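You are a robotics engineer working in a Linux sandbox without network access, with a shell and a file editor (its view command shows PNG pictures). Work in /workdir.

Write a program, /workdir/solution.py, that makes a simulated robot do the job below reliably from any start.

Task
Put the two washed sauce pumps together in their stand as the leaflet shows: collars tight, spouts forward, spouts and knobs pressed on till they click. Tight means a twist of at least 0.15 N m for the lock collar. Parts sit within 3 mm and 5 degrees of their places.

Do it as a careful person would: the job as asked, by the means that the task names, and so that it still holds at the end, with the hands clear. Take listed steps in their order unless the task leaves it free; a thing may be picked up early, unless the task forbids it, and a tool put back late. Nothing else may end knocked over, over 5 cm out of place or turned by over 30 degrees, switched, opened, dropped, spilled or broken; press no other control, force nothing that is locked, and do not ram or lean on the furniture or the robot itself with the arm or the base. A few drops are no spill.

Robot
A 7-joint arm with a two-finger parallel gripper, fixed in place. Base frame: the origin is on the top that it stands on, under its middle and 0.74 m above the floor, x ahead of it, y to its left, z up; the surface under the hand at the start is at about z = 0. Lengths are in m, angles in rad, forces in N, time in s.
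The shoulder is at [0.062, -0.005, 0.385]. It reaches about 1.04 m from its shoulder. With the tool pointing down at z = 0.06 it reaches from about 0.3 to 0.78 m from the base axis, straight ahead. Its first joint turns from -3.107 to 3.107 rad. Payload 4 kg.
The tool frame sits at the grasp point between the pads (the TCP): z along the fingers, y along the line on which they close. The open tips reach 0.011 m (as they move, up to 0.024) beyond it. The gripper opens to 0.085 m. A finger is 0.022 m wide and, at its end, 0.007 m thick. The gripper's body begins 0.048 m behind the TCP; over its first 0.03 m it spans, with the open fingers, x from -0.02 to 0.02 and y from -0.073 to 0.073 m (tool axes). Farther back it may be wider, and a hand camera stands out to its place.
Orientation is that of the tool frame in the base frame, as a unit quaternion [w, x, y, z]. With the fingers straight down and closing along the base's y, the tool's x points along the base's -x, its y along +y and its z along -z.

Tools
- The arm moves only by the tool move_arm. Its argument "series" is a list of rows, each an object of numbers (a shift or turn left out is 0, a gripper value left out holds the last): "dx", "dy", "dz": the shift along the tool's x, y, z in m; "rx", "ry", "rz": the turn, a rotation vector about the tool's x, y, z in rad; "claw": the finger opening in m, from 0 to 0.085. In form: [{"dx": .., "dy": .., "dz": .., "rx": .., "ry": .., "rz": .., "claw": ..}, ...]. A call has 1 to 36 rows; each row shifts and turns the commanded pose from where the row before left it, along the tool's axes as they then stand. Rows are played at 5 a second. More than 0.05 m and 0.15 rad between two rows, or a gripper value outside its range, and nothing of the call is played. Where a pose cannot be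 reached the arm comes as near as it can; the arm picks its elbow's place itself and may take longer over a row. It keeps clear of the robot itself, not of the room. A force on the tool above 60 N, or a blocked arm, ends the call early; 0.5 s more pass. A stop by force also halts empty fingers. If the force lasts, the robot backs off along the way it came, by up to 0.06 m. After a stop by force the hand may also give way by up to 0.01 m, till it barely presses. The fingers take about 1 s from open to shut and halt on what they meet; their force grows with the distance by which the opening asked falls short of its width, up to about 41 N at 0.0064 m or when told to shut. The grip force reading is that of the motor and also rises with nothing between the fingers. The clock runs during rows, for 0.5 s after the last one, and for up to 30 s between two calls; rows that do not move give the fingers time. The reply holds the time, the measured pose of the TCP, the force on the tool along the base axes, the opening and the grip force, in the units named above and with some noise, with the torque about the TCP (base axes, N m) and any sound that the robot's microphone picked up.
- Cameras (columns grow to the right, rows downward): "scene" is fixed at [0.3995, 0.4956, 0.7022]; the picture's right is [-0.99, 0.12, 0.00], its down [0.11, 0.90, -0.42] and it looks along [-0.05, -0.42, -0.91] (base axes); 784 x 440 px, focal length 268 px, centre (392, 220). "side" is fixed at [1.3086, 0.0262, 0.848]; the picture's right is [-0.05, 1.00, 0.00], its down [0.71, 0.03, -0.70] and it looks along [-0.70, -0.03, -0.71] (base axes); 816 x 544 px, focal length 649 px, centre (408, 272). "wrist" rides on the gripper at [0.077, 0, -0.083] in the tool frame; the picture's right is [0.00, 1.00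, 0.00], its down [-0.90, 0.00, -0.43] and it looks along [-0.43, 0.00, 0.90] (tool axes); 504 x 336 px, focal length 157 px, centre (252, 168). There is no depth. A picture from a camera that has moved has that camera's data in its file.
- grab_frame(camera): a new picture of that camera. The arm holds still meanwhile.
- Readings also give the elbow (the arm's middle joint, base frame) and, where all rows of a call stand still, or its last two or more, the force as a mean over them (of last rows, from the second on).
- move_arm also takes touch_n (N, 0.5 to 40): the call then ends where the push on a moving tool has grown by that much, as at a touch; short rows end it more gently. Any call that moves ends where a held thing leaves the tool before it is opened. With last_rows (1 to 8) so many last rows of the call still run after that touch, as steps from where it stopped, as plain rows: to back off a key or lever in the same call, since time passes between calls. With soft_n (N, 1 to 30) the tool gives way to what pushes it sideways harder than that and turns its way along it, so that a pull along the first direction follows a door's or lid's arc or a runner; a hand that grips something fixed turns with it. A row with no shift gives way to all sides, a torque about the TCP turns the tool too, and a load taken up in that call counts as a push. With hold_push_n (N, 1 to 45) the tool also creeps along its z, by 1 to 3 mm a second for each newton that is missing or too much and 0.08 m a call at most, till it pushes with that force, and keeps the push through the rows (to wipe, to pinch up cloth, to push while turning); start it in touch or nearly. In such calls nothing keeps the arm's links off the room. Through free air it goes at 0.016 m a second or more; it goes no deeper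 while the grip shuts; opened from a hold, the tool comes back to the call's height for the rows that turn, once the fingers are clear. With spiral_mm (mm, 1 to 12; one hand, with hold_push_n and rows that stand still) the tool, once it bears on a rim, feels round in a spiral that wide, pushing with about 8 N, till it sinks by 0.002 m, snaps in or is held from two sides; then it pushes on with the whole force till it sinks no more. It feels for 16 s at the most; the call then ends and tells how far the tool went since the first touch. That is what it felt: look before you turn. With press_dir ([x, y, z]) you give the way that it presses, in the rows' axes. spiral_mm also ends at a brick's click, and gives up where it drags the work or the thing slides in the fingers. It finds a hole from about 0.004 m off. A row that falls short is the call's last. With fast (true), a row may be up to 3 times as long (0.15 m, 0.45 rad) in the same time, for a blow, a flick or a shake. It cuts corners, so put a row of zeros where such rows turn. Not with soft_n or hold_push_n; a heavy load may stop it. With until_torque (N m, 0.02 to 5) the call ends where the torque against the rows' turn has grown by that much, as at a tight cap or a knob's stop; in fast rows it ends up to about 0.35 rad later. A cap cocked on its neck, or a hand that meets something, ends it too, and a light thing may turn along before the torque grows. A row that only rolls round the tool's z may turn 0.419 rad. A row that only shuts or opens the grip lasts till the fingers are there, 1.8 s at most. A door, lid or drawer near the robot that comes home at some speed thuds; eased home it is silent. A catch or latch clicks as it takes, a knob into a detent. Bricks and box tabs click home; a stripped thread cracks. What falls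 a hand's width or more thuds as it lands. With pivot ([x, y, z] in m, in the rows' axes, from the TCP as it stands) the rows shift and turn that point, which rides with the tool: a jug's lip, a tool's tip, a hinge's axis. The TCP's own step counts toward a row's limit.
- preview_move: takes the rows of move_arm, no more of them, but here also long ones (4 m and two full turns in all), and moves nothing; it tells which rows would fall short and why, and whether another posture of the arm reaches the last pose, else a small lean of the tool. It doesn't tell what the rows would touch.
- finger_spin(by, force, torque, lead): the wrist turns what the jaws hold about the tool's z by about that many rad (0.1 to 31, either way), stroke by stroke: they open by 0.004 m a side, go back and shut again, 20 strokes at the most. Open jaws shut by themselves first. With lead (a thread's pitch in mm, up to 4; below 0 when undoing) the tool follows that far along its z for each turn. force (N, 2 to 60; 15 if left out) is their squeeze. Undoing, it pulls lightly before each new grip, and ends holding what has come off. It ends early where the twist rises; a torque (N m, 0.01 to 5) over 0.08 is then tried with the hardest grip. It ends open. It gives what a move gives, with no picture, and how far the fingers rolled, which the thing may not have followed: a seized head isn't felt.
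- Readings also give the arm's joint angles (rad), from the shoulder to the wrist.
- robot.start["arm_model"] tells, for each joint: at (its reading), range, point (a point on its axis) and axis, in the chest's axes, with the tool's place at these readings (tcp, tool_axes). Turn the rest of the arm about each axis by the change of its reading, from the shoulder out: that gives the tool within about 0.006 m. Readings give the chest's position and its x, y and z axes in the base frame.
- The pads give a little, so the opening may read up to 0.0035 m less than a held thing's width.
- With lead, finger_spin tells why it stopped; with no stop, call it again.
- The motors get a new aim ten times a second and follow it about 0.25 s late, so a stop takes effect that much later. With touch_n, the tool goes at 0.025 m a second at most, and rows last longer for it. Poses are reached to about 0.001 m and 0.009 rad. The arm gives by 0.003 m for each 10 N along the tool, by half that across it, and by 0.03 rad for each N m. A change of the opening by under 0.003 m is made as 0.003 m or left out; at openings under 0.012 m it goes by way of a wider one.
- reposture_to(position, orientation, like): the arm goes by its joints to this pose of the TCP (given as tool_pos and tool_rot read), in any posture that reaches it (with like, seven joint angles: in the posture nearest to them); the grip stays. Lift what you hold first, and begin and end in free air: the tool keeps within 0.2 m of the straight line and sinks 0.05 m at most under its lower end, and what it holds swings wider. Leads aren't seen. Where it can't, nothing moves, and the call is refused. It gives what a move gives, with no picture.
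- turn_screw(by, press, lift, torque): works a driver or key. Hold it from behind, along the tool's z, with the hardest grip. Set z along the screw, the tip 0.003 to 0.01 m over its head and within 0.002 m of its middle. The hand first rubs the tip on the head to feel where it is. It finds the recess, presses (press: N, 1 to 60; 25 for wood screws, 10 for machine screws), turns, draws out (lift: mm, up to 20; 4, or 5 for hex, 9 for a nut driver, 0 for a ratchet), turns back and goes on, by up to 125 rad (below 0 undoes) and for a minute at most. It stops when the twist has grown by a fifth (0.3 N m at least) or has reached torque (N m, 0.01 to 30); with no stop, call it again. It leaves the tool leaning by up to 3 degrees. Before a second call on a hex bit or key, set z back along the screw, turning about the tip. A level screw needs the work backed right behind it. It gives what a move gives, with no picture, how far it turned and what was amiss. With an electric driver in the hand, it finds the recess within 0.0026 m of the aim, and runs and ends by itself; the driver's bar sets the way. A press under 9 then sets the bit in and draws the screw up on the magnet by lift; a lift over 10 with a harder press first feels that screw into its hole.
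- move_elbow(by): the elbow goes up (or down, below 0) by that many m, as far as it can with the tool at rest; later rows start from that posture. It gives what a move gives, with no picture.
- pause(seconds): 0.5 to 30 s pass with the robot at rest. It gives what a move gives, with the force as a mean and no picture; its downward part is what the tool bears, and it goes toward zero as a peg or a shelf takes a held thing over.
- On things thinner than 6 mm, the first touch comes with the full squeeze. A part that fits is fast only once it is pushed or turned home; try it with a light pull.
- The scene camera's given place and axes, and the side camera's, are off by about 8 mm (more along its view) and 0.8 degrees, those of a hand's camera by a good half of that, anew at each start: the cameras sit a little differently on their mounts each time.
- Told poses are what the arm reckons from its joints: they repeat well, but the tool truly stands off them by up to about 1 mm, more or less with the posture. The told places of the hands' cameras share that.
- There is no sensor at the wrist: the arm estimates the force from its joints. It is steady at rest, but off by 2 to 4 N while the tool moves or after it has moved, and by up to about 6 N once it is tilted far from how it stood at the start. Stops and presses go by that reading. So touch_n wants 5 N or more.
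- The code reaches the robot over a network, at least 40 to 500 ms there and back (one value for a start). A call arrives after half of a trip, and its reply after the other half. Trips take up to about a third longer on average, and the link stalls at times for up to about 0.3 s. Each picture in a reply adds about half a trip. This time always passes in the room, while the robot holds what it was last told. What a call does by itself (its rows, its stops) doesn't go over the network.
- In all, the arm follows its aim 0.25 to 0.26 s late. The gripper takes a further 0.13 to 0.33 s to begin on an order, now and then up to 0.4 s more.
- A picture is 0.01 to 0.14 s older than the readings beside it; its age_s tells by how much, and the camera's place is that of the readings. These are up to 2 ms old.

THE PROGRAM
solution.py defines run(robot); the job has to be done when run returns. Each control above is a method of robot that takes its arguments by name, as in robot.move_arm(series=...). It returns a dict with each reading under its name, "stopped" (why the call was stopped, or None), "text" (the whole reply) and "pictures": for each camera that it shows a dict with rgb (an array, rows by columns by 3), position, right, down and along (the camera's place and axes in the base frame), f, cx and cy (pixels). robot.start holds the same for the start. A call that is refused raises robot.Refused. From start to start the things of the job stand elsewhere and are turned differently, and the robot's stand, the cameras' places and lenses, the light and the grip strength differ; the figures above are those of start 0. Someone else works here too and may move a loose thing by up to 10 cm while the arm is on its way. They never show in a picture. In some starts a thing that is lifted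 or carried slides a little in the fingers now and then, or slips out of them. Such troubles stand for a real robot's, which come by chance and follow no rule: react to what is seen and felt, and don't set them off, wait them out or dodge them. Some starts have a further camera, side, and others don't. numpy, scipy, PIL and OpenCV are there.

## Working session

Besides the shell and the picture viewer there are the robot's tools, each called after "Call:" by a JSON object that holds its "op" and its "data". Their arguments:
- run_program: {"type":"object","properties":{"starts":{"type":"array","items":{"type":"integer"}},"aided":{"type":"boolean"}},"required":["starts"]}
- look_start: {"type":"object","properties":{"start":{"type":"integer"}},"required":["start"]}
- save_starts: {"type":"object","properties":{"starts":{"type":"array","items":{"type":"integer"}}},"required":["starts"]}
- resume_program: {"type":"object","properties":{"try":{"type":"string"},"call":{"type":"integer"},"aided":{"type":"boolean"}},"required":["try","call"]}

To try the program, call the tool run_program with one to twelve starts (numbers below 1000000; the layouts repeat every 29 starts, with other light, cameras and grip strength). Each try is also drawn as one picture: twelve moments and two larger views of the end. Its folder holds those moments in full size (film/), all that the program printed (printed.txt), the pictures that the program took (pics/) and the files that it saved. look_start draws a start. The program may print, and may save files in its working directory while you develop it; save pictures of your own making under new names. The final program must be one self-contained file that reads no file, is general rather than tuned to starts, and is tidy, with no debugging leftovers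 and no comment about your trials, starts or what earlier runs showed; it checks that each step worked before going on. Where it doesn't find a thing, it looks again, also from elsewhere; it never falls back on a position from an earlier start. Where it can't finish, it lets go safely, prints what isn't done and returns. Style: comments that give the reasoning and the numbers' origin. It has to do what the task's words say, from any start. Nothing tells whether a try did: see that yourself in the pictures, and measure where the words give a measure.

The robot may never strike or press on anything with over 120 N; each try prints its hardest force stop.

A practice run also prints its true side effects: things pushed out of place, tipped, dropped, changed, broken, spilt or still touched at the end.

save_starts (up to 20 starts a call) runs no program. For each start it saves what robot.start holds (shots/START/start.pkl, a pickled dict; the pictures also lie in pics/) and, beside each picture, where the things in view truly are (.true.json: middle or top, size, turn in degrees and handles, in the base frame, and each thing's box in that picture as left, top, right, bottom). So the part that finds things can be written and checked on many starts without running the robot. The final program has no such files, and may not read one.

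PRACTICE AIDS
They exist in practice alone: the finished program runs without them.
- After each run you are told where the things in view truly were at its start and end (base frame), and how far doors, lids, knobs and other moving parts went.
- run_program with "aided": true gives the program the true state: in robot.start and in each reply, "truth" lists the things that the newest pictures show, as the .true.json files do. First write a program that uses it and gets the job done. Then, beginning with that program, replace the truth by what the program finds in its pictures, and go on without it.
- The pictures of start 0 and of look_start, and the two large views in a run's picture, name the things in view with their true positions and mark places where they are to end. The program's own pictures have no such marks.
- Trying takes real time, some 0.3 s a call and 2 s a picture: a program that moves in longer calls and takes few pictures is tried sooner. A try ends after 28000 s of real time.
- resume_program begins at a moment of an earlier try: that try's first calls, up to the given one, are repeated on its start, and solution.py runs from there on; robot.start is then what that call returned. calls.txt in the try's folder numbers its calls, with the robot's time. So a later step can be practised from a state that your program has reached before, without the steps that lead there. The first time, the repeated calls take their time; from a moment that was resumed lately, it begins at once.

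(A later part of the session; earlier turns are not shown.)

View /tmp/a0.png

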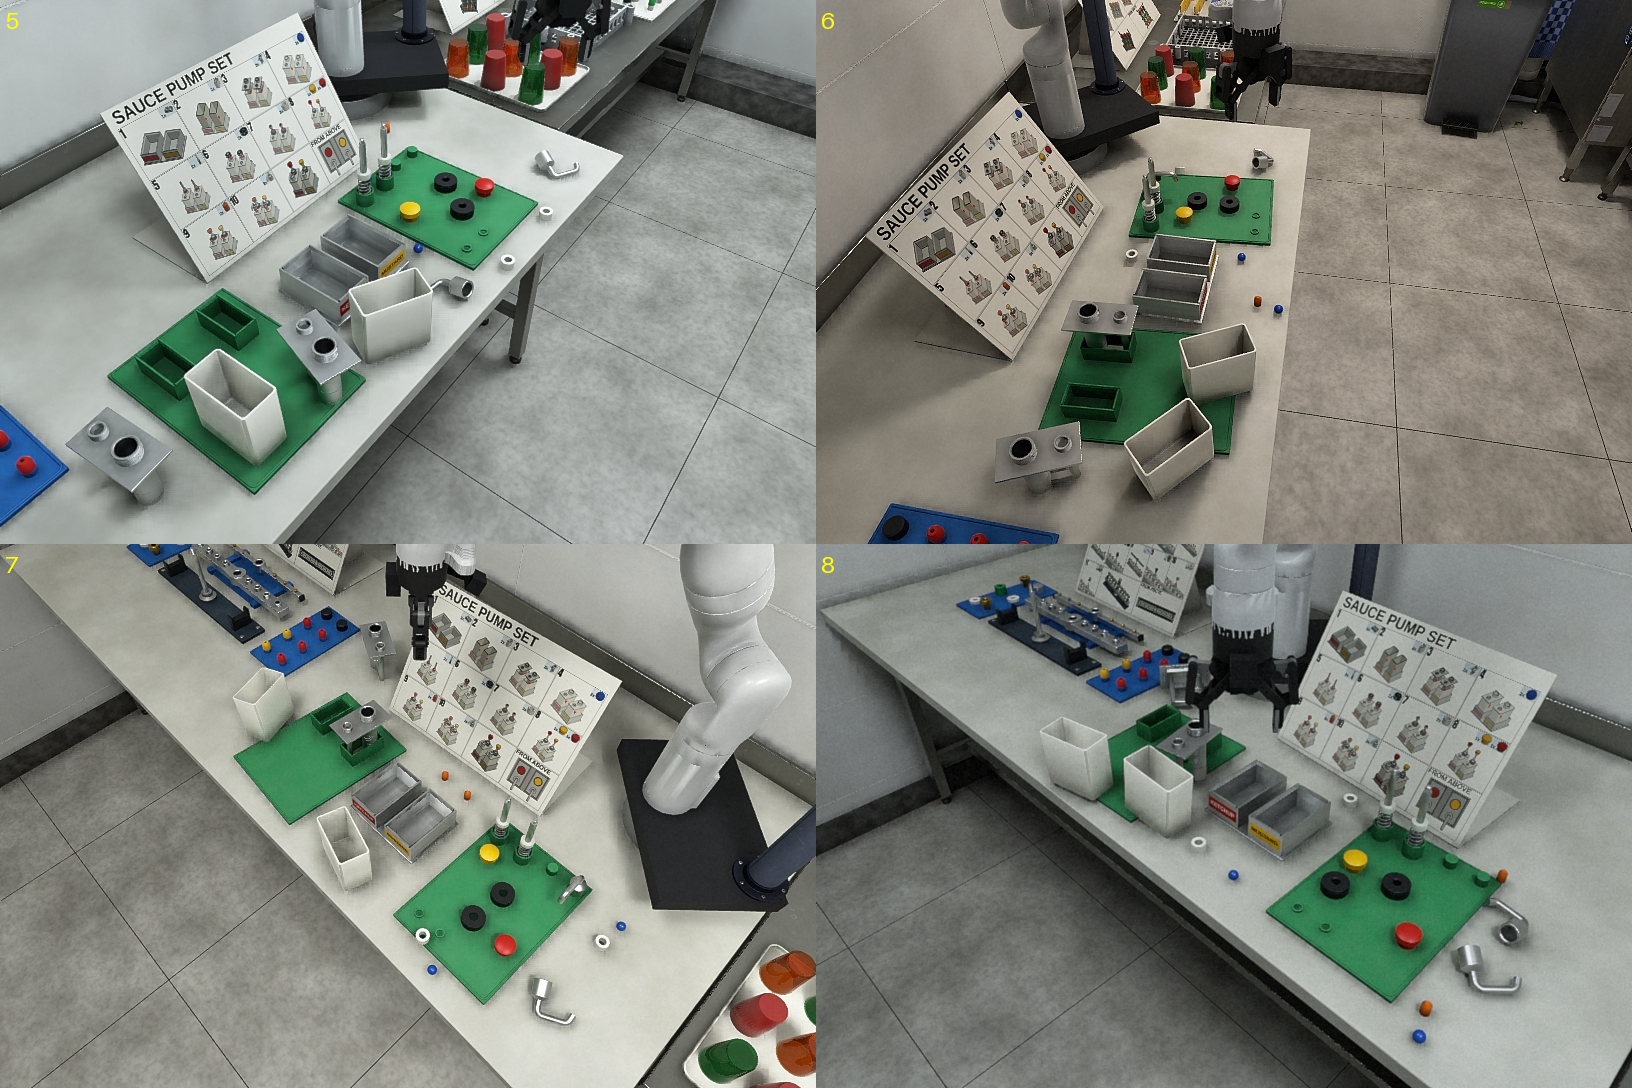

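View /tmp/a1.png

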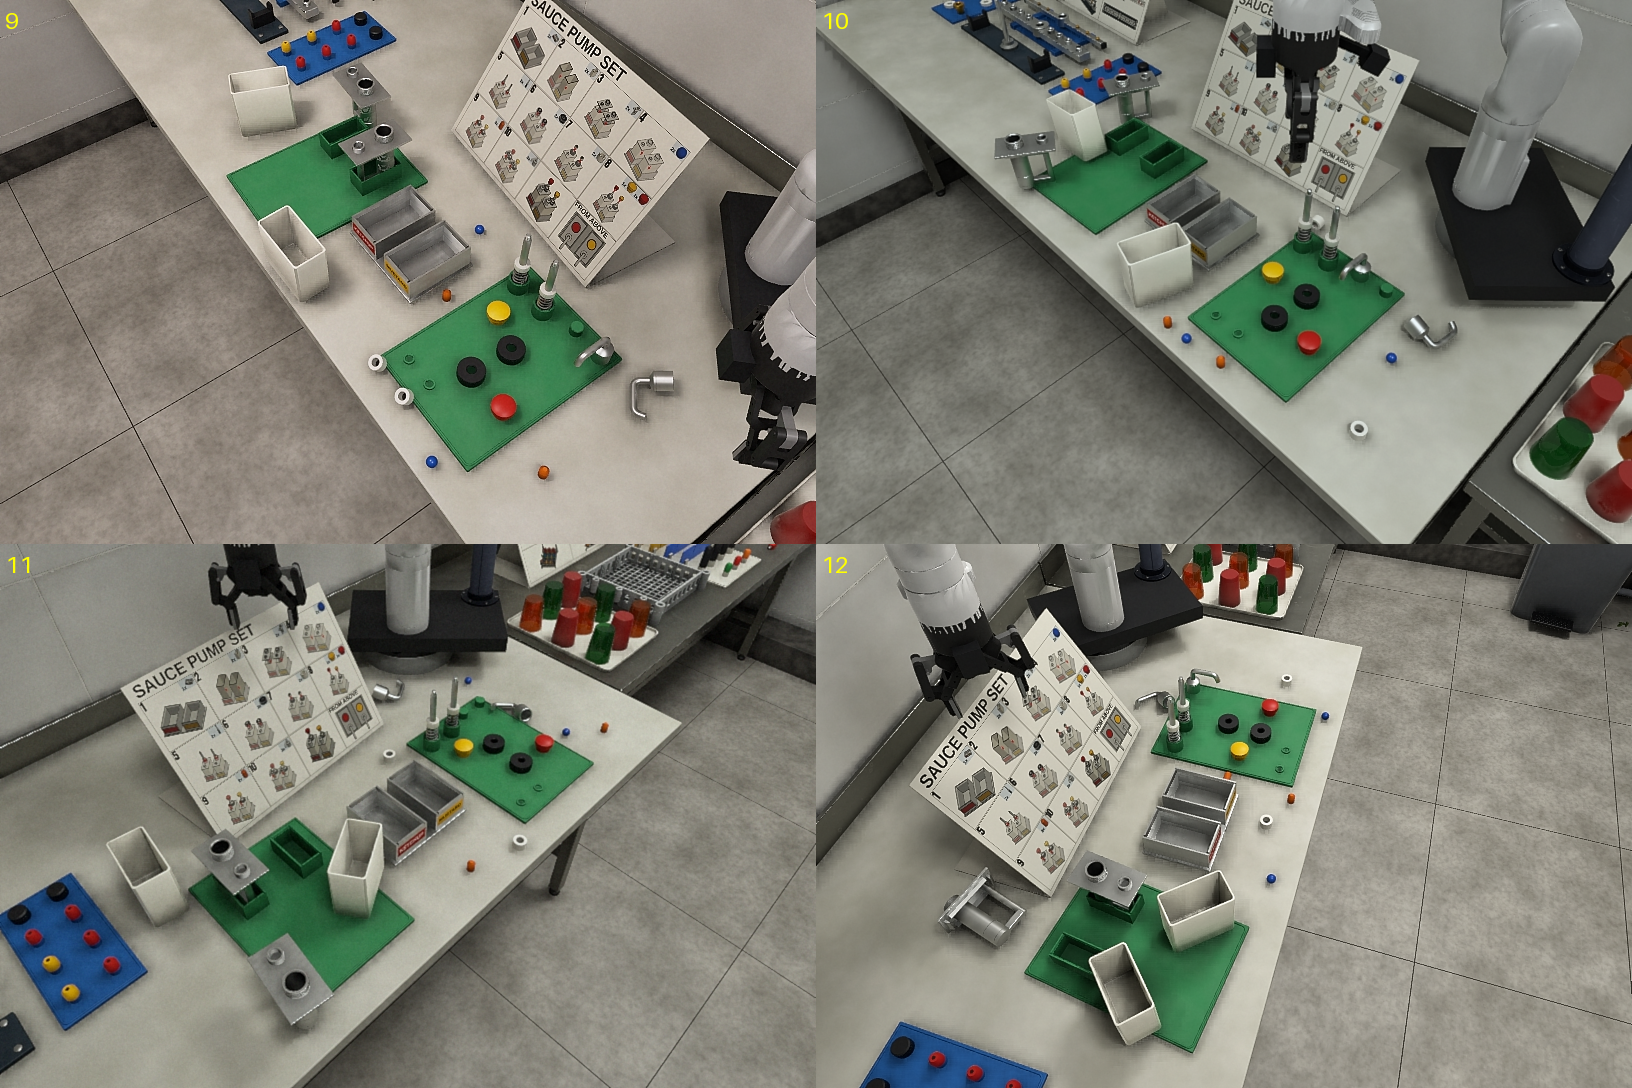

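View /tmp/a2.png

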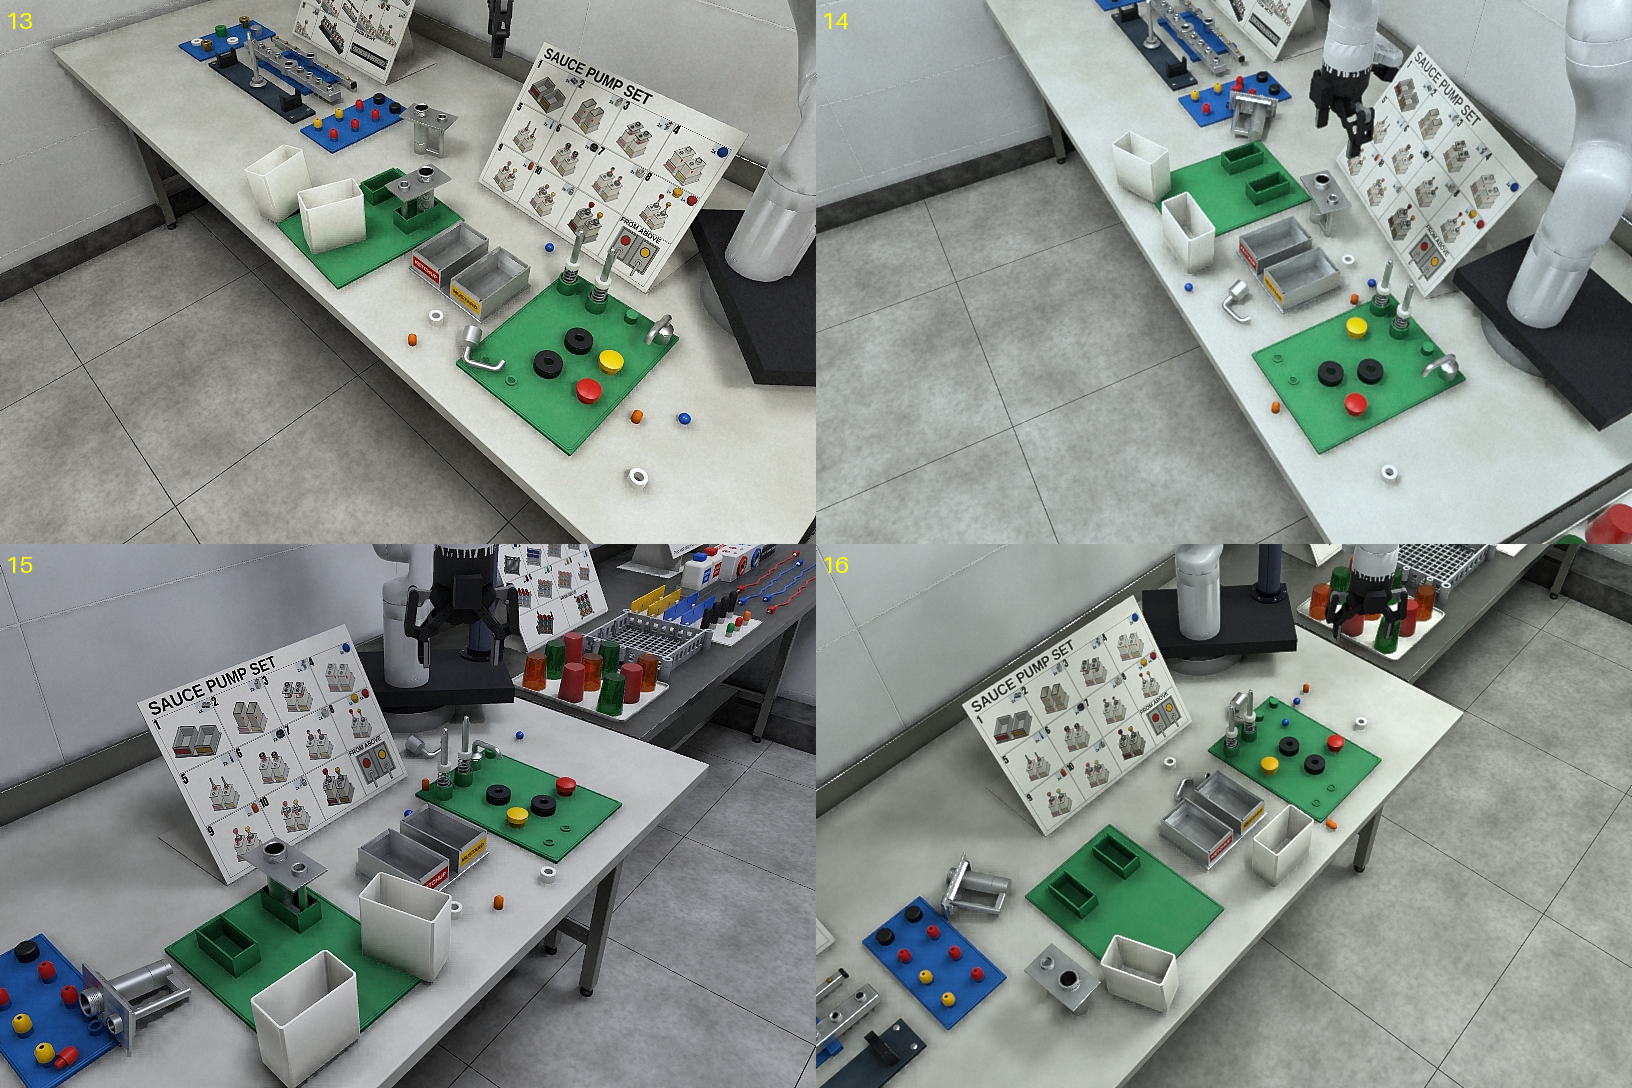

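View /tmp/a3.png

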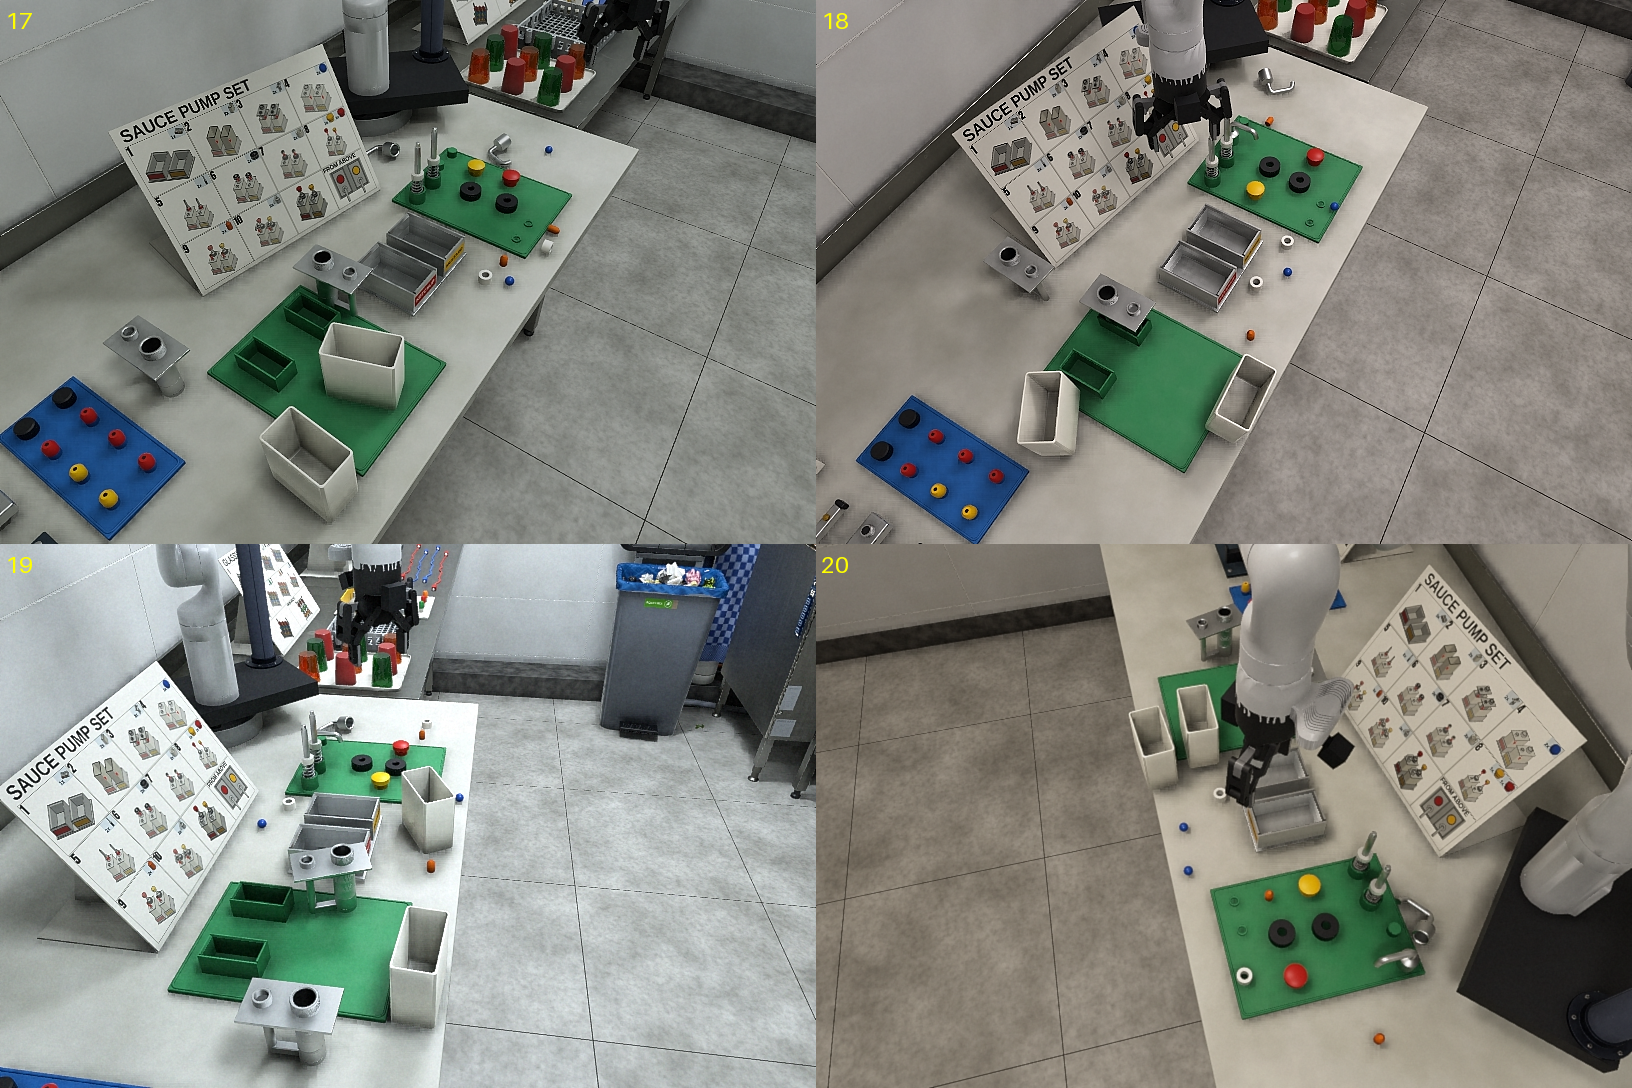

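View /tmp/a4.png

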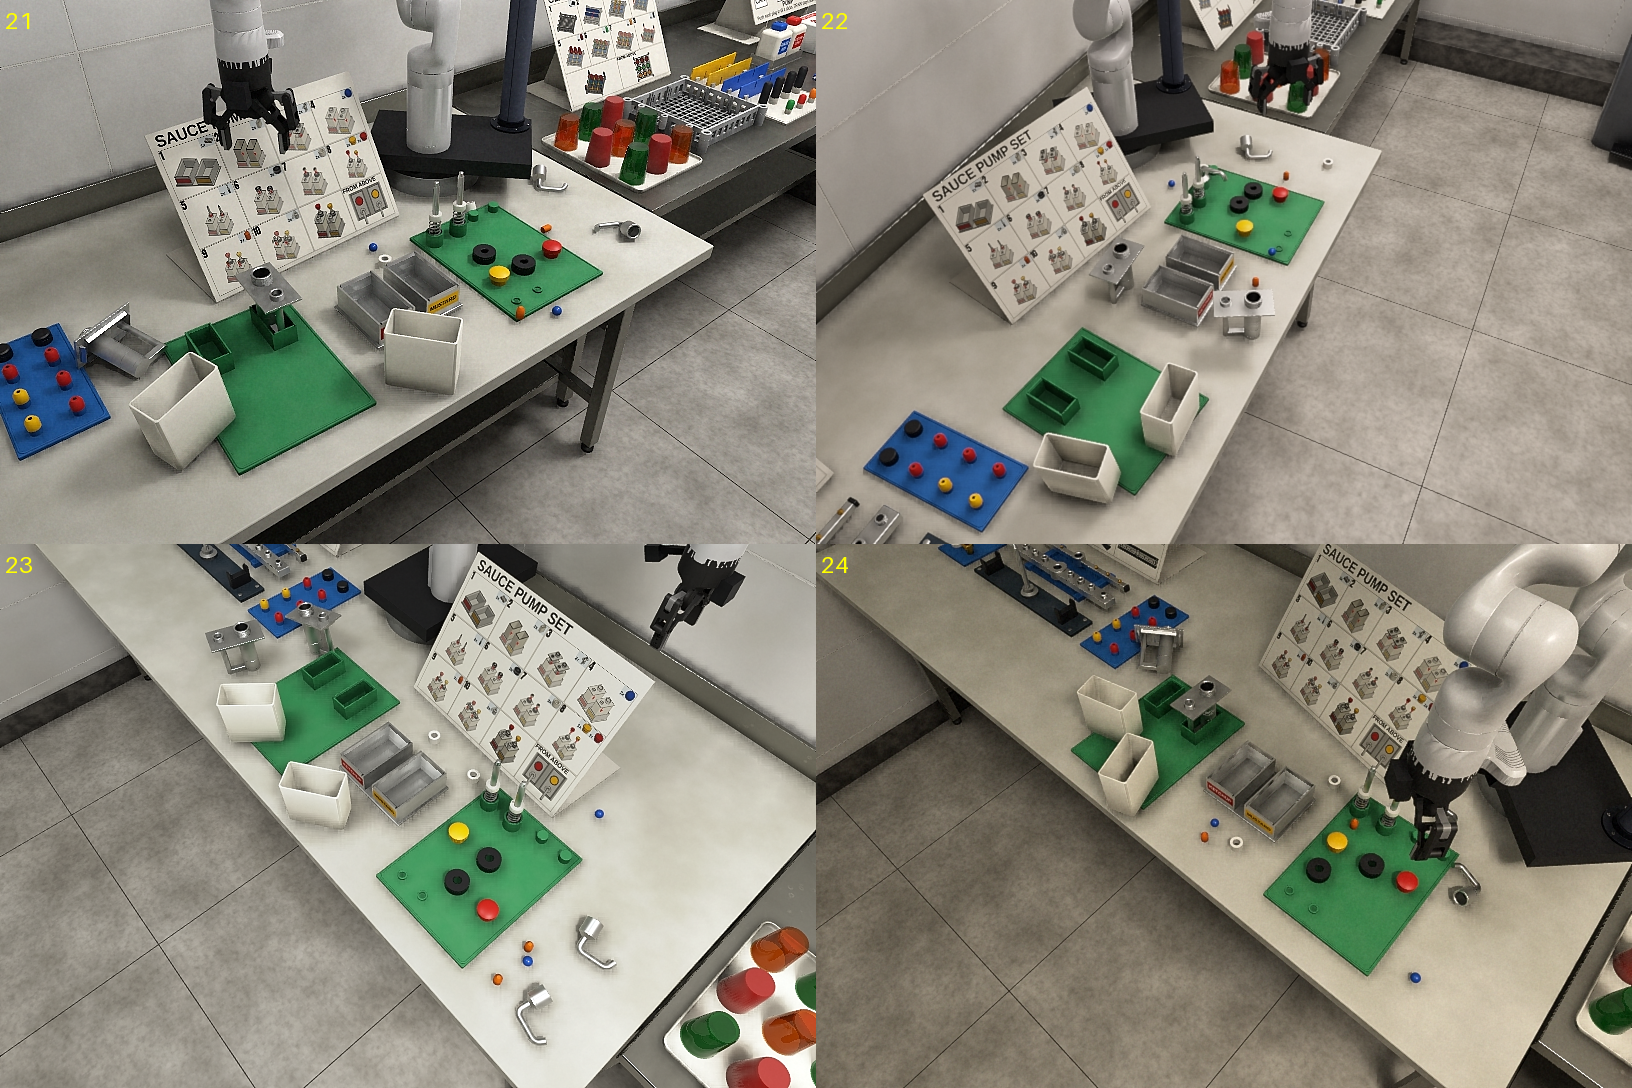

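View /tmp/a5.png

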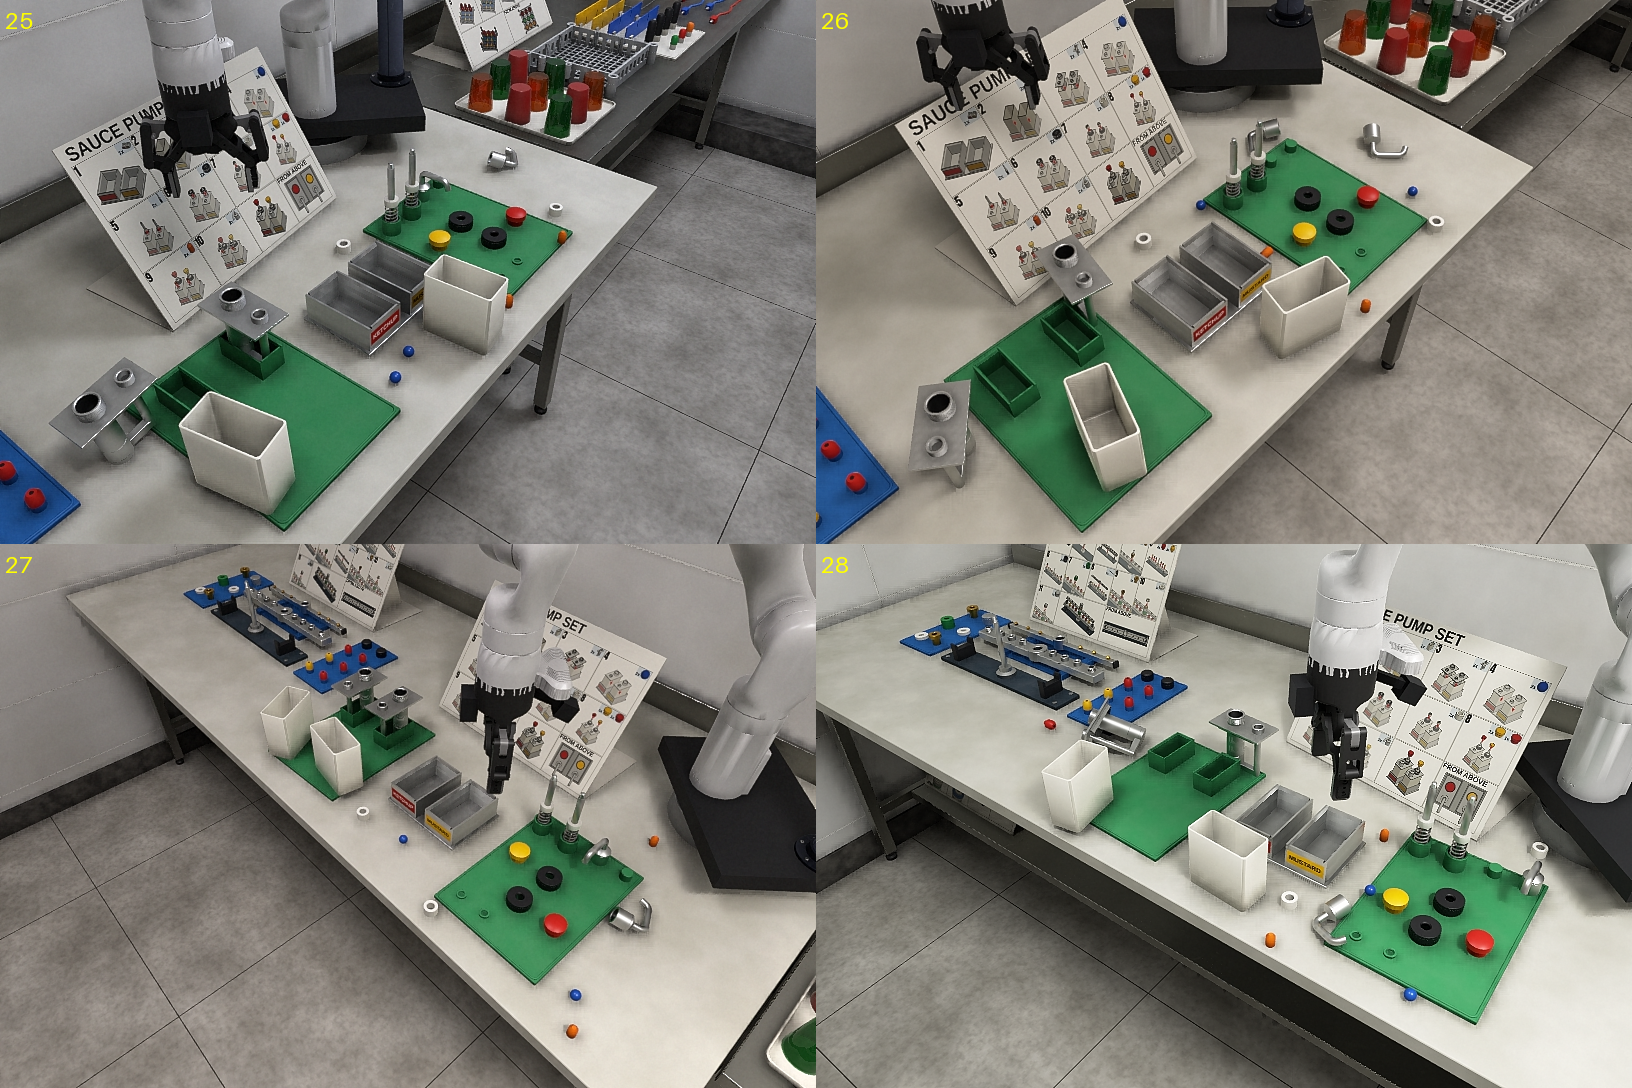

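```bash
mkdir -p /workdir/dev; cd /workdir; cat > dev/xlib.py <<'EOF'
import numpy as np, time, pickle, os
from scipy.spatial.transform import Rotation as Rot
def q2R(q): return Rot.from_quat([q[1],q[2],q[3],q[0]]).as_matrix()
def R2q(R):
    q=Rot.from_matrix(R).as_quat(); return [float(q[3]),float(q[0]),float(q[1]),float(q[2])]
def Rz(a): return Rot.from_rotvec([0,0,a]).as_matrix()
def Ry(a): return Rot.from_rotvec([0,a,0]).as_matrix()
def Rx(a): return Rot.from_rotvec([a,0,0]).as_matrix()
DOWN=np.diag([-1.,1,-1])
class X:
    def __init__(s,robot):
        s.r=robot; s.last=robot.start; s.p=np.array(s.last['tool_pos']); s.R=q2R(s.last['tool_rot']); s.shots=[]
    def go(s,p,R=None,claw=None,step=0.04,ang=0.14,**kw):
        p=np.array(p,float); R=s.R if R is None else R
        rv=Rot.from_matrix(s.R.T@R).as_rotvec()
        n=max(1,int(np.ceil(max(np.linalg.norm(p-s.p)/step,np.linalg.norm(rv)/ang))))
        rows=[];Rc=s.R.copy(); d=(p-s.p)/n
        for i in range(n):
            l=Rc.T@d
            row=dict(dx=l[0],dy=l[1],dz=l[2],rx=rv[0]/n,ry=rv[1]/n,rz=rv[2]/n)
            row={k:float(v) for k,v in row.items()}
            if claw is not None: row['claw']=claw
            rows.append(row); Rc=Rc@Rot.from_rotvec(rv/n).as_matrix()
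        for i in range(0,n,36):
            t=time.time(); s.last=s.r.move_arm(series=rows[i:i+36],**kw)
        s.p,s.R=p,R
        return s.last
    def snap(s,cam='wrist'):
        r=s.r.grab_frame(camera=cam); s.shots.append(r); return r
    def save(s): pickle.dump(s.shots,open('shots.pkl','wb'))
EOF
cat > solution.py <<'EOF'
import sys,os,time
print(os.getcwd(), os.listdir('.'), sys.path, os.cpu_count())
sys.path.insert(0,'/workdir/dev')
from xlib import *
def run(robot):
    print([a for a in dir(robot) if not a.startswith('_')])
    x=X(robot)
    t=time.time(); r=x.go(x.p+[0,0,0.03]); print(time.time()-t, {k:v for k,v in r.items() if k!='pictures'}, list(r['pictures']))
    t=time.time(); r=x.snap(); print(time.time()-t, {k:v for k,v in r.items() if k!='pictures'}, list(r['pictures']))
    t=time.time(); r=x.snap('scene'); print(time.time()-t, r['text'])
    t=time.time(); r=robot.preview_move(series=[dict(dx=-0.7)]); print(time.time()-t, r)
    t=time.time(); r=robot.pause(seconds=0.5); print(time.time()-t, r)
    t=time.time(); r=robot.move_elbow(by=0.05); print(time.time()-t, r)
    t=time.time(); r=robot.reposture_to(position=[0.5,0,0.3],orientation=[0,0,1,0],like=[0,0.5,0,1.5,0,1.1,-1.57]); print(time.time()-t, r)
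    x.save()
EOF
```

```text
(no output)
```

Call:
{"op": "run_program", "data": {"starts": [4], "aided": true}}

```text
start 4: the program ran to its end; ended at 21 s after 7 calls; force stops 0; side effects: none; picture: runs/003_start4/film.png
truly, at the start (base frame, m): sauce jar middle [0.726, -0.152, 0.062], turned 34.0 degrees; pump cover middle [0.737, -0.382, 0.055], turned -35.0 degrees; pump plunger middle [0.327, 0.012, 0.077], turned -45.0 degrees; portion ring middle [0.544, 0.132, 0.008], turned 109.0 degrees; outlet valve middle [0.358, 0.338, 0.007], turned 45.0 degrees; sauce jar middle [0.67, -0.012, 0.059], turned 26.0 degrees; pump cover middle [0.576, -0.212, 0.063], turned 130.0 degrees; valve ball middle [0.463, 0.156, 0.017], turned -51.0 degrees; pump plunger middle [0.286, 0.054, 0.077], turned -45.0 degrees; portion ring middle [0.216, 0.132, 0.016], turned 111.0 degrees; outlet valve middle [0.563, 0.069, 0.011], turned 93.0 degrees; lock collar middle [0.384, 0.182, 0.017], turned -45.0 degrees; ketchup knob middle [0.295, 0.18, 0.021], turned -41.0 degrees; sauce spout middle [0.249, 0.098, 0.04], turned 135.0 degrees; lock collar middle [0.329, 0.135, 0.017], turned -45.0 degrees; mustard knob middle [0.384, 0.087, 0.021], turned -45.0 degrees
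truly, at the end (base frame, m): sauce jar middle [0.726, -0.152, 0.062], turned 34.0 degrees; pump cover middle [0.737, -0.382, 0.055], turned -35.0 degrees; valve ball middle [0.617, 0.053, 0.009], turned -52.0 degrees; pump plunger middle [0.327, 0.012, 0.077], turned -45.0 degrees; portion ring middle [0.544, 0.132, 0.008], turned 109.0 degrees; outlet valve middle [0.358, 0.338, 0.007], turned 45.0 degrees; sauce jar middle [0.67, -0.012, 0.059], turned 26.0 degrees; pump cover middle [0.576, -0.212, 0.063], turned 130.0 degrees; valve ball middle [0.463, 0.156, 0.017], turned -51.0 degrees; pump plunger middle [0.286, 0.054, 0.077], turned -45.0 degrees; portion ring middle [0.216, 0.132, 0.016], turned 111.0 degrees; outlet valve middle [0.563, 0.069, 0.011], turned 93.0 degrees; lock collar middle [0.384, 0.182, 0.017], turned -45.0 degrees; ketchup knob middle [0.295, 0.18, 0.021], turned -41.0 degrees; sauce spout middle [0.249, 0.098, 0.04], turned 135.0 degrees; lock collar middle [0.329, 0.135, 0.017], turned -45.0 degrees
, 1.122, 1.716, -0.579, 1.197, -2.58], 'elbow': [0.251, 0.153, 0.727], 'chest position': [-0.0, -0.0002, 0.3849], 'chest axes': [[1.0, 0.0, 0.0], [0.0, 1.0, 0.0], [0.0, 0.0, 1.0]], 'truth': [{'name': 'sauce jar', 'centre': [0.726, -0.152, 0.062], 'size': [0.058, 0.108, 0.108], 'yaw': 34.0, 'tilt': 0, 'foot_top_z': [0.008, 0.116]}, {'name': 'pump cover', 'centre': [0.737, -0.382, 0.055], 'size': [0.062, 0.112, 0.11], 'yaw': -35.0, 'tilt': 0, 'foot_top_z': [0.0, 0.11]}, {'name': 'pump plunger', 'centre': [0.327, 0.012, 0.077], 'size': [0.025, 0.025, 0.137], 'yaw': -45.0, 'tilt': 0, 'foot_top_z': [0.008, 0.145]}, {'name': 'portion ring', 'centre': [0.544, 0.132, 0.008], 'size': [0.024, 0.024, 0.016], 'yaw': 109.0, 'tilt': 0, 'foot_top_z': [0.0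, 0.016]}, {'name': 'outlet valve', 'centre': [0.358, 0.338, 0.007], 'size': [0.014, 0.014, 0.022], 'yaw': 45.0, 'tilt': 90, 'foot_top_z': [-0.003, 0.017]}, {'name': 'sauce jar', 'centre': [0.67, -0.012, 0.059], 'size': [0.058, 0.108, 0.108], 'yaw': 26.0, 'tilt': 5, 'foot_top_z': [0.0, 0.118]}, {'name': 'pump cover', 'centre': [0.576, -0.212, 0.063], 'size': [0.062, 0.112, 0.11], 'yaw': 130.0, 'tilt': 0, 'foot_top_z': [0.008, 0.118]}, {'name': 'valve ball', 'centre': [0.463, 0.156, 0.017], 'size': [0.017, 0.017, 0.017], 'yaw': -51.0, 'tilt': 0, 'foot_top_z': [0.008, 0.025]}, {'name': 'pump plunger', 'centre': [0.286, 0.054, 0.077], 'size': [0.025, 0.025, 0.137], 'yaw': -45.0, 'tilt': 0, 'foot_top_z': [0.008, 0.145]}, {'name': 'portion ring', 'centre': [0.216, 0.132, 0.016], 'size': [0.024, 0.024, 0.016], 'yaw': 111.0, 'tilt': 0, 'foot_top_z': [0.008, 0.024]}, {'name': 'outlet valve', 'centre': [0.563, 0.069, 0.011], 'size': [0.014, 0.014, 0.022], 'yaw': 93.0, 'tilt': 0, 'foot_top_z': [0.0, 0.022]}, {'name': 'lock collar', 'centre': [0.384, 0.182, 0.017], 'size': [0.043, 0.043, 0.018], 'yaw': -45.0, 'tilt': 0, 'foot_top_z': [0.008, 0.026]}, {'name': 'ketchup knob', 'centre': [0.295, 0.18, 0.021], 'size': [0.036, 0.036, 0.026], 'yaw': -41.0, 'tilt': 0, 'foot_top_z': [0.008, 0.034]}, {'name': 'sauce spout', 'centre': [0.249, 0.098, 0.04], 'size': [0.03, 0.078, 0.064], 'yaw': 135.0, 'tilt': 0, 'foot_top_z': [0.008, 0.072]}, {'name': 'lock collar', 'centre': [0.329, 0.135, 0.017], 'size': [0.043, 0.043, 0.018], 'yaw': -45.0, 'tilt': 0, 'foot_top_z': [0.008, 0.026]}, {'name': 'mustard knob', 'centre': [0.384, 0.087, 0.021], 'size': [0.036, 0.036, 0.026], 'yaw': -45.0, 'tilt': 0, 'foot_top_z': [0.008, 0.034]}], 'pictures': {}}
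```

```bash
cd /workdir; ls -R runs/003_start4; cat runs/003_start4/calls.txt; python3 - <<'EOF'
import re
t=open('runs/003_start4/printed.txt').read()
t=re.sub(r"'truth': \[.*?\}\]","TRUTH",t)
print(t[:7000])
EOF
```

```text
runs/003_start4:
calls.txt
film
film.png
pics
printed.txt
shots.pkl
solution.py

runs/003_start4/film:
00_0s.png
01_0s.png
02_2s.png
03_2s.png
04_2s.png
05_2s.png
06_21s.png
07_21s.png
08_21s.png
09_21s.png
10_21s.png
11_21s.png

runs/003_start4/pics:
000_scene.json
000_scene.png
000_side.json
000_side.png
000_wrist.json
000_wrist.png
002_wrist.json
002_wrist.png
003_scene.json
003_scene.png
1 1.0 s move_arm
2 1.5 s grab_frame
3 2.2 s grab_frame
4 3.0 s preview_move
5 4.5 s pause
6 5.8 s move_elbow
7 20.9 s reposture_to
['Refused', 'start']
0.5696084499359131 {'stopped': None, 'text': "t: 1.0\ntool_pos: [0.3491, 0.3091, 0.3082]\ntool_rot: [-0.001, 0.0, 1.0, 0.0]\nforce: [-1.6, 1.4, 0.3]\ntorque: [-0.27, -0.14, -0.14]\ngripper_width: 0.0853\ngripper_force: 0.0\njoint angles: [0.691, 0.379, -0.171, 1.728, 0.072, 1.042, 2.257]\nelbow: [0.1829, 0.094, 0.776]\njoints allow a turn about the tool's z of: [6.283, -1.92]\nchest position: [-0.0, -0.0002, 0.3849]\nchest axes: [[1.0, 0.0, 0.0], [0.0, 1.0, 0.0], [0.0, 0.0, 1.0]]", 't': 1.0, 'tool_pos': [0.3491, 0.3091, 0.3082], 'tool_rot': [-0.001, 0.0, 1.0, 0.0], 'force': [-1.6, 1.4, 0.3], 'torque': [-0.27, -0.14, -0.14], 'gripper_width': 0.0853, 'gripper_force': 0.0, 'joint angles': [0.691, 0.379, -0.171, 1.728, 0.072, 1.042, 2.257], 'elbow': [0.1829, 0.094, 0.776], "joints allow a turn about the tool's z of": [6.283, -1.92], 'chest position': [-0.0, -0.0002, 0.3849], 'chest axes': [[1.0, 0.0, 0.0], [0.0, 1.0, 0.0], [0.0, 0.0, 1.0]], TRUTH} []
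0.6195130348205566 {'stopped': None, 'text': 'taken', 'taken': '', TRUTH} ['wrist']
1.0550520420074463 taken
0.6946830749511719 {'stopped': None, 'text': 'would fall short: row 1 (row 1: joint 4 at its end (1 is at the shoulder); short by 0.362 m and 0.0 rad; no clear posture reaches the last pose from here)', 'would fall short': 'row 1 (row 1: joint 4 at its end (1 is at the shoulder); short by 0.362 m and 0.0 rad; no clear posture reaches the last pose from here)', TRUTH, 'pictures': {}}
0.9138340950012207 {'stopped': None, 'text': 't: 4.5\ntool_pos: [0.3492, 0.3091, 0.3077]\ntool_rot: [-0.001, 0.0, 1.0, 0.0]\nforce: [-1.4, 1.4, 0.7]\nmean force: [-1.48, 1.45, 0.56]\ntorque: [-0.25, -0.11, -0.15]\ngripper_width: 0.0853\ngripper_force: 0.0\njoint angles: [0.691, 0.38, -0.169, 1.728, 0.072, 1.042, 2.255]\nelbow: [0.183, 0.0952, 0.776]\nchest position: [-0.0, -0.0002, 0.3849]\nchest axes: [[1.0, 0.0, 0.0], [0.0, 1.0, 0.0], [0.0, 0.0, 1.0]]', 't': 4.5, 'tool_pos': [0.3492, 0.3091, 0.3077], 'tool_rot': [-0.001, 0.0, 1.0, 0.0], 'force': [-1.4, 1.4, 0.7], 'mean force': [-1.48, 1.45, 0.56], 'torque': [-0.25, -0.11, -0.15], 'gripper_width': 0.0853, 'gripper_force': 0.0, 'joint angles': [0.691, 0.38, -0.169, 1.728, 0.072, 1.042, 2.255], 'elbow': [0.183, 0.0952, 0.776], 'chest position': [-0.0, -0.0002, 0.3849], 'chest axes': [[1.0, 0.0, 0.0], [0.0, 1.0, 0.0], [0.0, 0.0, 1.0]], TRUTH, 'pictures': {}}
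0.8100357055664062 {'stopped': None, 'text': 't: 5.8\ntool_pos: [0.3492, 0.3091, 0.3077]\ntool_rot: [-0.001, 0.0, 1.0, 0.0]\nforce: [-1.5, 1.4, 0.6]\ntorque: [-0.24, -0.12, -0.15]\ngripper_width: 0.0853\ngripper_force: 0.1\njoint angles: [0.691, 0.38, -0.169, 1.728, 0.072, 1.042, 2.255]\nelbow: [0.183, 0.0952, 0.776]\nout of reach, approached as far as the arm can: row 1\nchest position: [-0.0, -0.0002, 0.3849]\nchest axes: [[1.0, 0.0, 0.0], [0.0, 1.0, 0.0], [0.0, 0.0, 1.0]]', 't': 5.8, 'tool_pos': [0.3492, 0.3091, 0.3077], 'tool_rot': [-0.001, 0.0, 1.0, 0.0], 'force': [-1.5, 1.4, 0.6], 'torque': [-0.24, -0.12, -0.15], 'gripper_width': 0.0853, 'gripper_force': 0.1, 'joint angles': [0.691, 0.38, -0.169, 1.728, 0.072, 1.042, 2.255], 'elbow': [0.183, 0.0952, 0.776], 'out of reach, approached as far as the arm can': 'row 1', 'chest position': [-0.0, -0.0002, 0.3849], 'chest axes': [[1.0, 0.0, 0.0], [0.0, 1.0, 0.0], [0.0, 0.0, 1.0]], TRUTH, 'pictures': {}}
7.625622272491455 {'stopped': None, 'text': 't: 20.9\ntool_pos: [0.4998, -0.0001, 0.3001]\ntool_rot: [-0.001, 0.002, 1.0, -0.002]\nforce: [-2.6, 0.8, 1.5]\ntorque: [-0.24, -0.28, 0.0]\ngripper_width: 0.0853\ngripper_force: 0.0\njoint angles: [0.71, 0.607, 1.122, 1.716, -0.579, 1.197, -2.58]\nelbow: [0.251, 0.153, 0.727]\nchest position: [-0.0, -0.0002, 0.3849]\nchest axes: [[1.0, 0.0, 0.0], [0.0, 1.0, 0.0], [0.0, 0.0, 1.0]]', 't': 20.9, 'tool_pos': [0.4998, -0.0001, 0.3001], 'tool_rot': [-0.001, 0.002, 1.0, -0.002], 'force': [-2.6, 0.8, 1.5], 'torque': [-0.24, -0.28, 0.0], 'gripper_width': 0.0853, 'gripper_force': 0.0, 'joint angles': [0.71, 0.607, 1.122, 1.716, -0.579, 1.197, -2.58], 'elbow': [0.251, 0.153, 0.727], 'chest position': [-0.0, -0.0002, 0.3849], 'chest axes': [[1.0, 0.0, 0.0], [0.0, 1.0, 0.0], [0.0, 0.0, 1.0]],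 TRUTH, 'pictures': {}}
```

View /workdir/runs/003_start4/film.png

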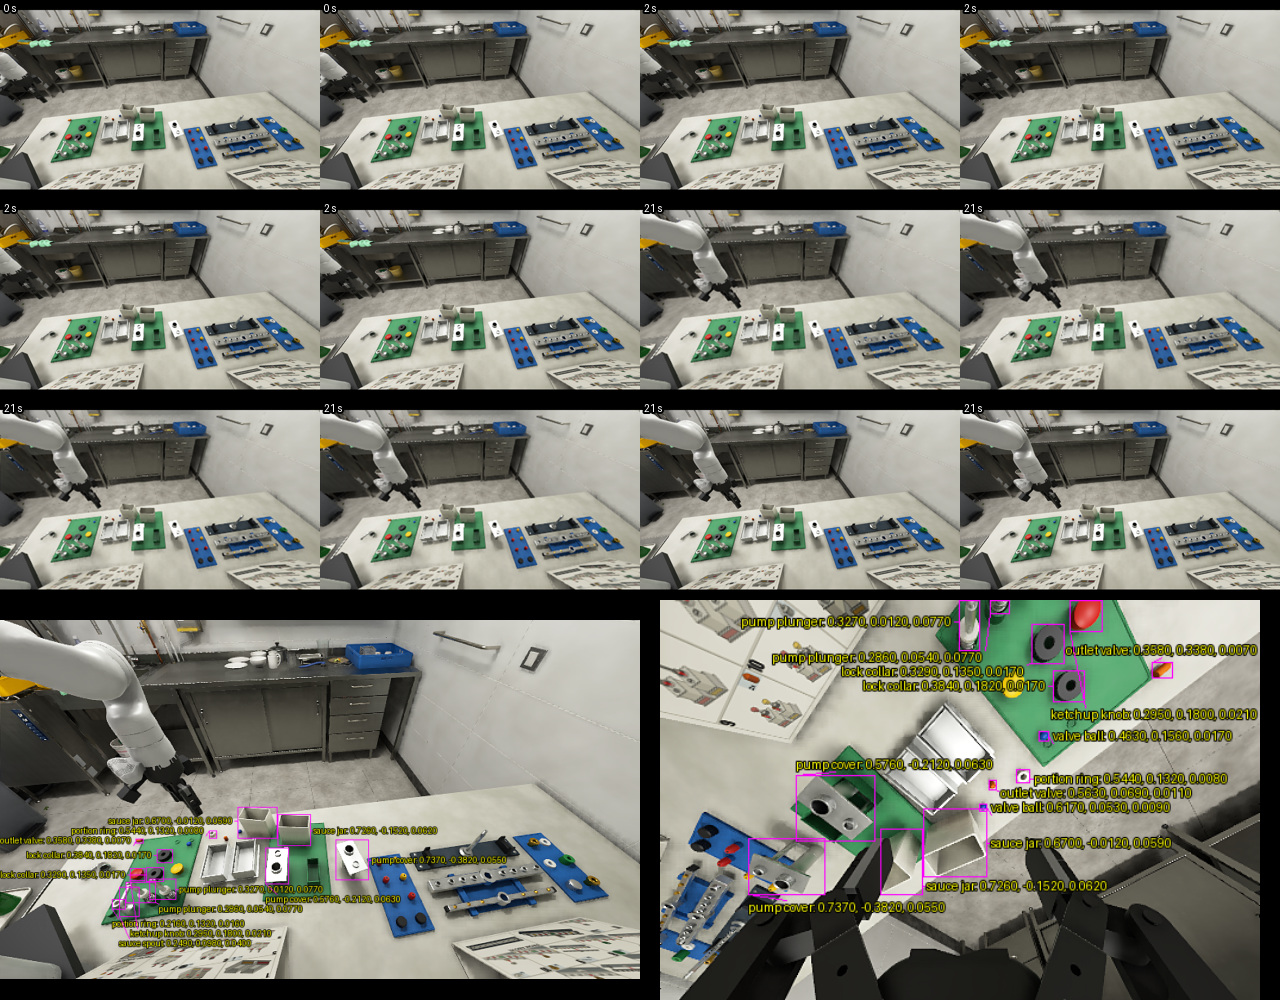

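```bash
cd /workdir; cat > dev/vlib.py <<'EOF'
import numpy as np, pickle, json, cv2
from PIL import Image, ImageDraw
def load_start(s): return pickle.load(open(f'/workdir/shots/{s}/start.pkl','rb'))
def truth(s):
    T={}
    for c in ['scene','side','wrist']:
        for t in json.load(open(f'/workdir/shots/{s}/pics/000_{c}.true.json'))['things']:
            T[(t['name'],tuple(t['centre']))]=t
    return list(T.values())
def camR(p): return np.array([p['right'],p['down'],p['along']]).T
def ray(p,u,v): return camR(p)@np.array([(u-p['cx'])/p['f'],(v-p['cy'])/p['f'],1])
def onz(p,u,v,z=0):
    d=ray(p,u,v); o=np.array(p['position']); return o+d*(z-o[2])/d[2]
def proj(p,X):
    c=(np.atleast_2d(X)-p['position'])@camR(p); return np.c_[p['cx']+p['f']*c[:,0]/c[:,2],p['cy']+p['f']*c[:,1]/c[:,2]]
def montage(ims,cols,path,scale=1,labels=None):
    ims=[cv2.resize(i,None,fx=scale,fy=scale,interpolation=cv2.INTER_CUBIC if scale>1 else cv2.INTER_AREA) if scale!=1 else i for i in ims]
    h=max(i.shape[0] for i in ims); w=max(i.shape[1] for i in ims); rows=-(-len(ims)//cols)
    W=np.zeros((rows*h,cols*w,3),np.uint8)
    for k,i in enumerate(ims):
        i=np.ascontiguousarray(i if i.ndim==3 else np.dstack([i]*3)).astype(np.uint8).copy()
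        cv2.putText(i,str(labels[k] if labels else k),(3,16),0,0.55,(255,255,0),2)
        W[k//cols*h:k//cols*h+i.shape[0],k%cols*w:k%cols*w+i.shape[1]]=i
    Image.fromarray(W).save(path,quality=90)
EOF
python3 - <<'EOF'
import sys; sys.path.insert(0,'dev')
from vlib import *
p=load_start(4)['pictures']['side']
print(onz(p,192,293),onz(p,365,146))
print('stand',onz(p,370,275,0.04))
print('table corner',onz(p,673,118), onz(p,350,543))
print('spout',onz(p,556,122,0.015))
EOF
```

```text
[ 0.46806246 -0.33147959  0.        ] [ 2.02956451e-01 -2.47971847e-02  1.11022302e-16]
stand [ 0.50772434 -0.05632646  0.04      ]
table corner [0.22778837 0.54718349 0.        ] [ 0.87975885 -0.1352748   0.        ]
spout [0.21618622 0.32371798 0.015     ]
```

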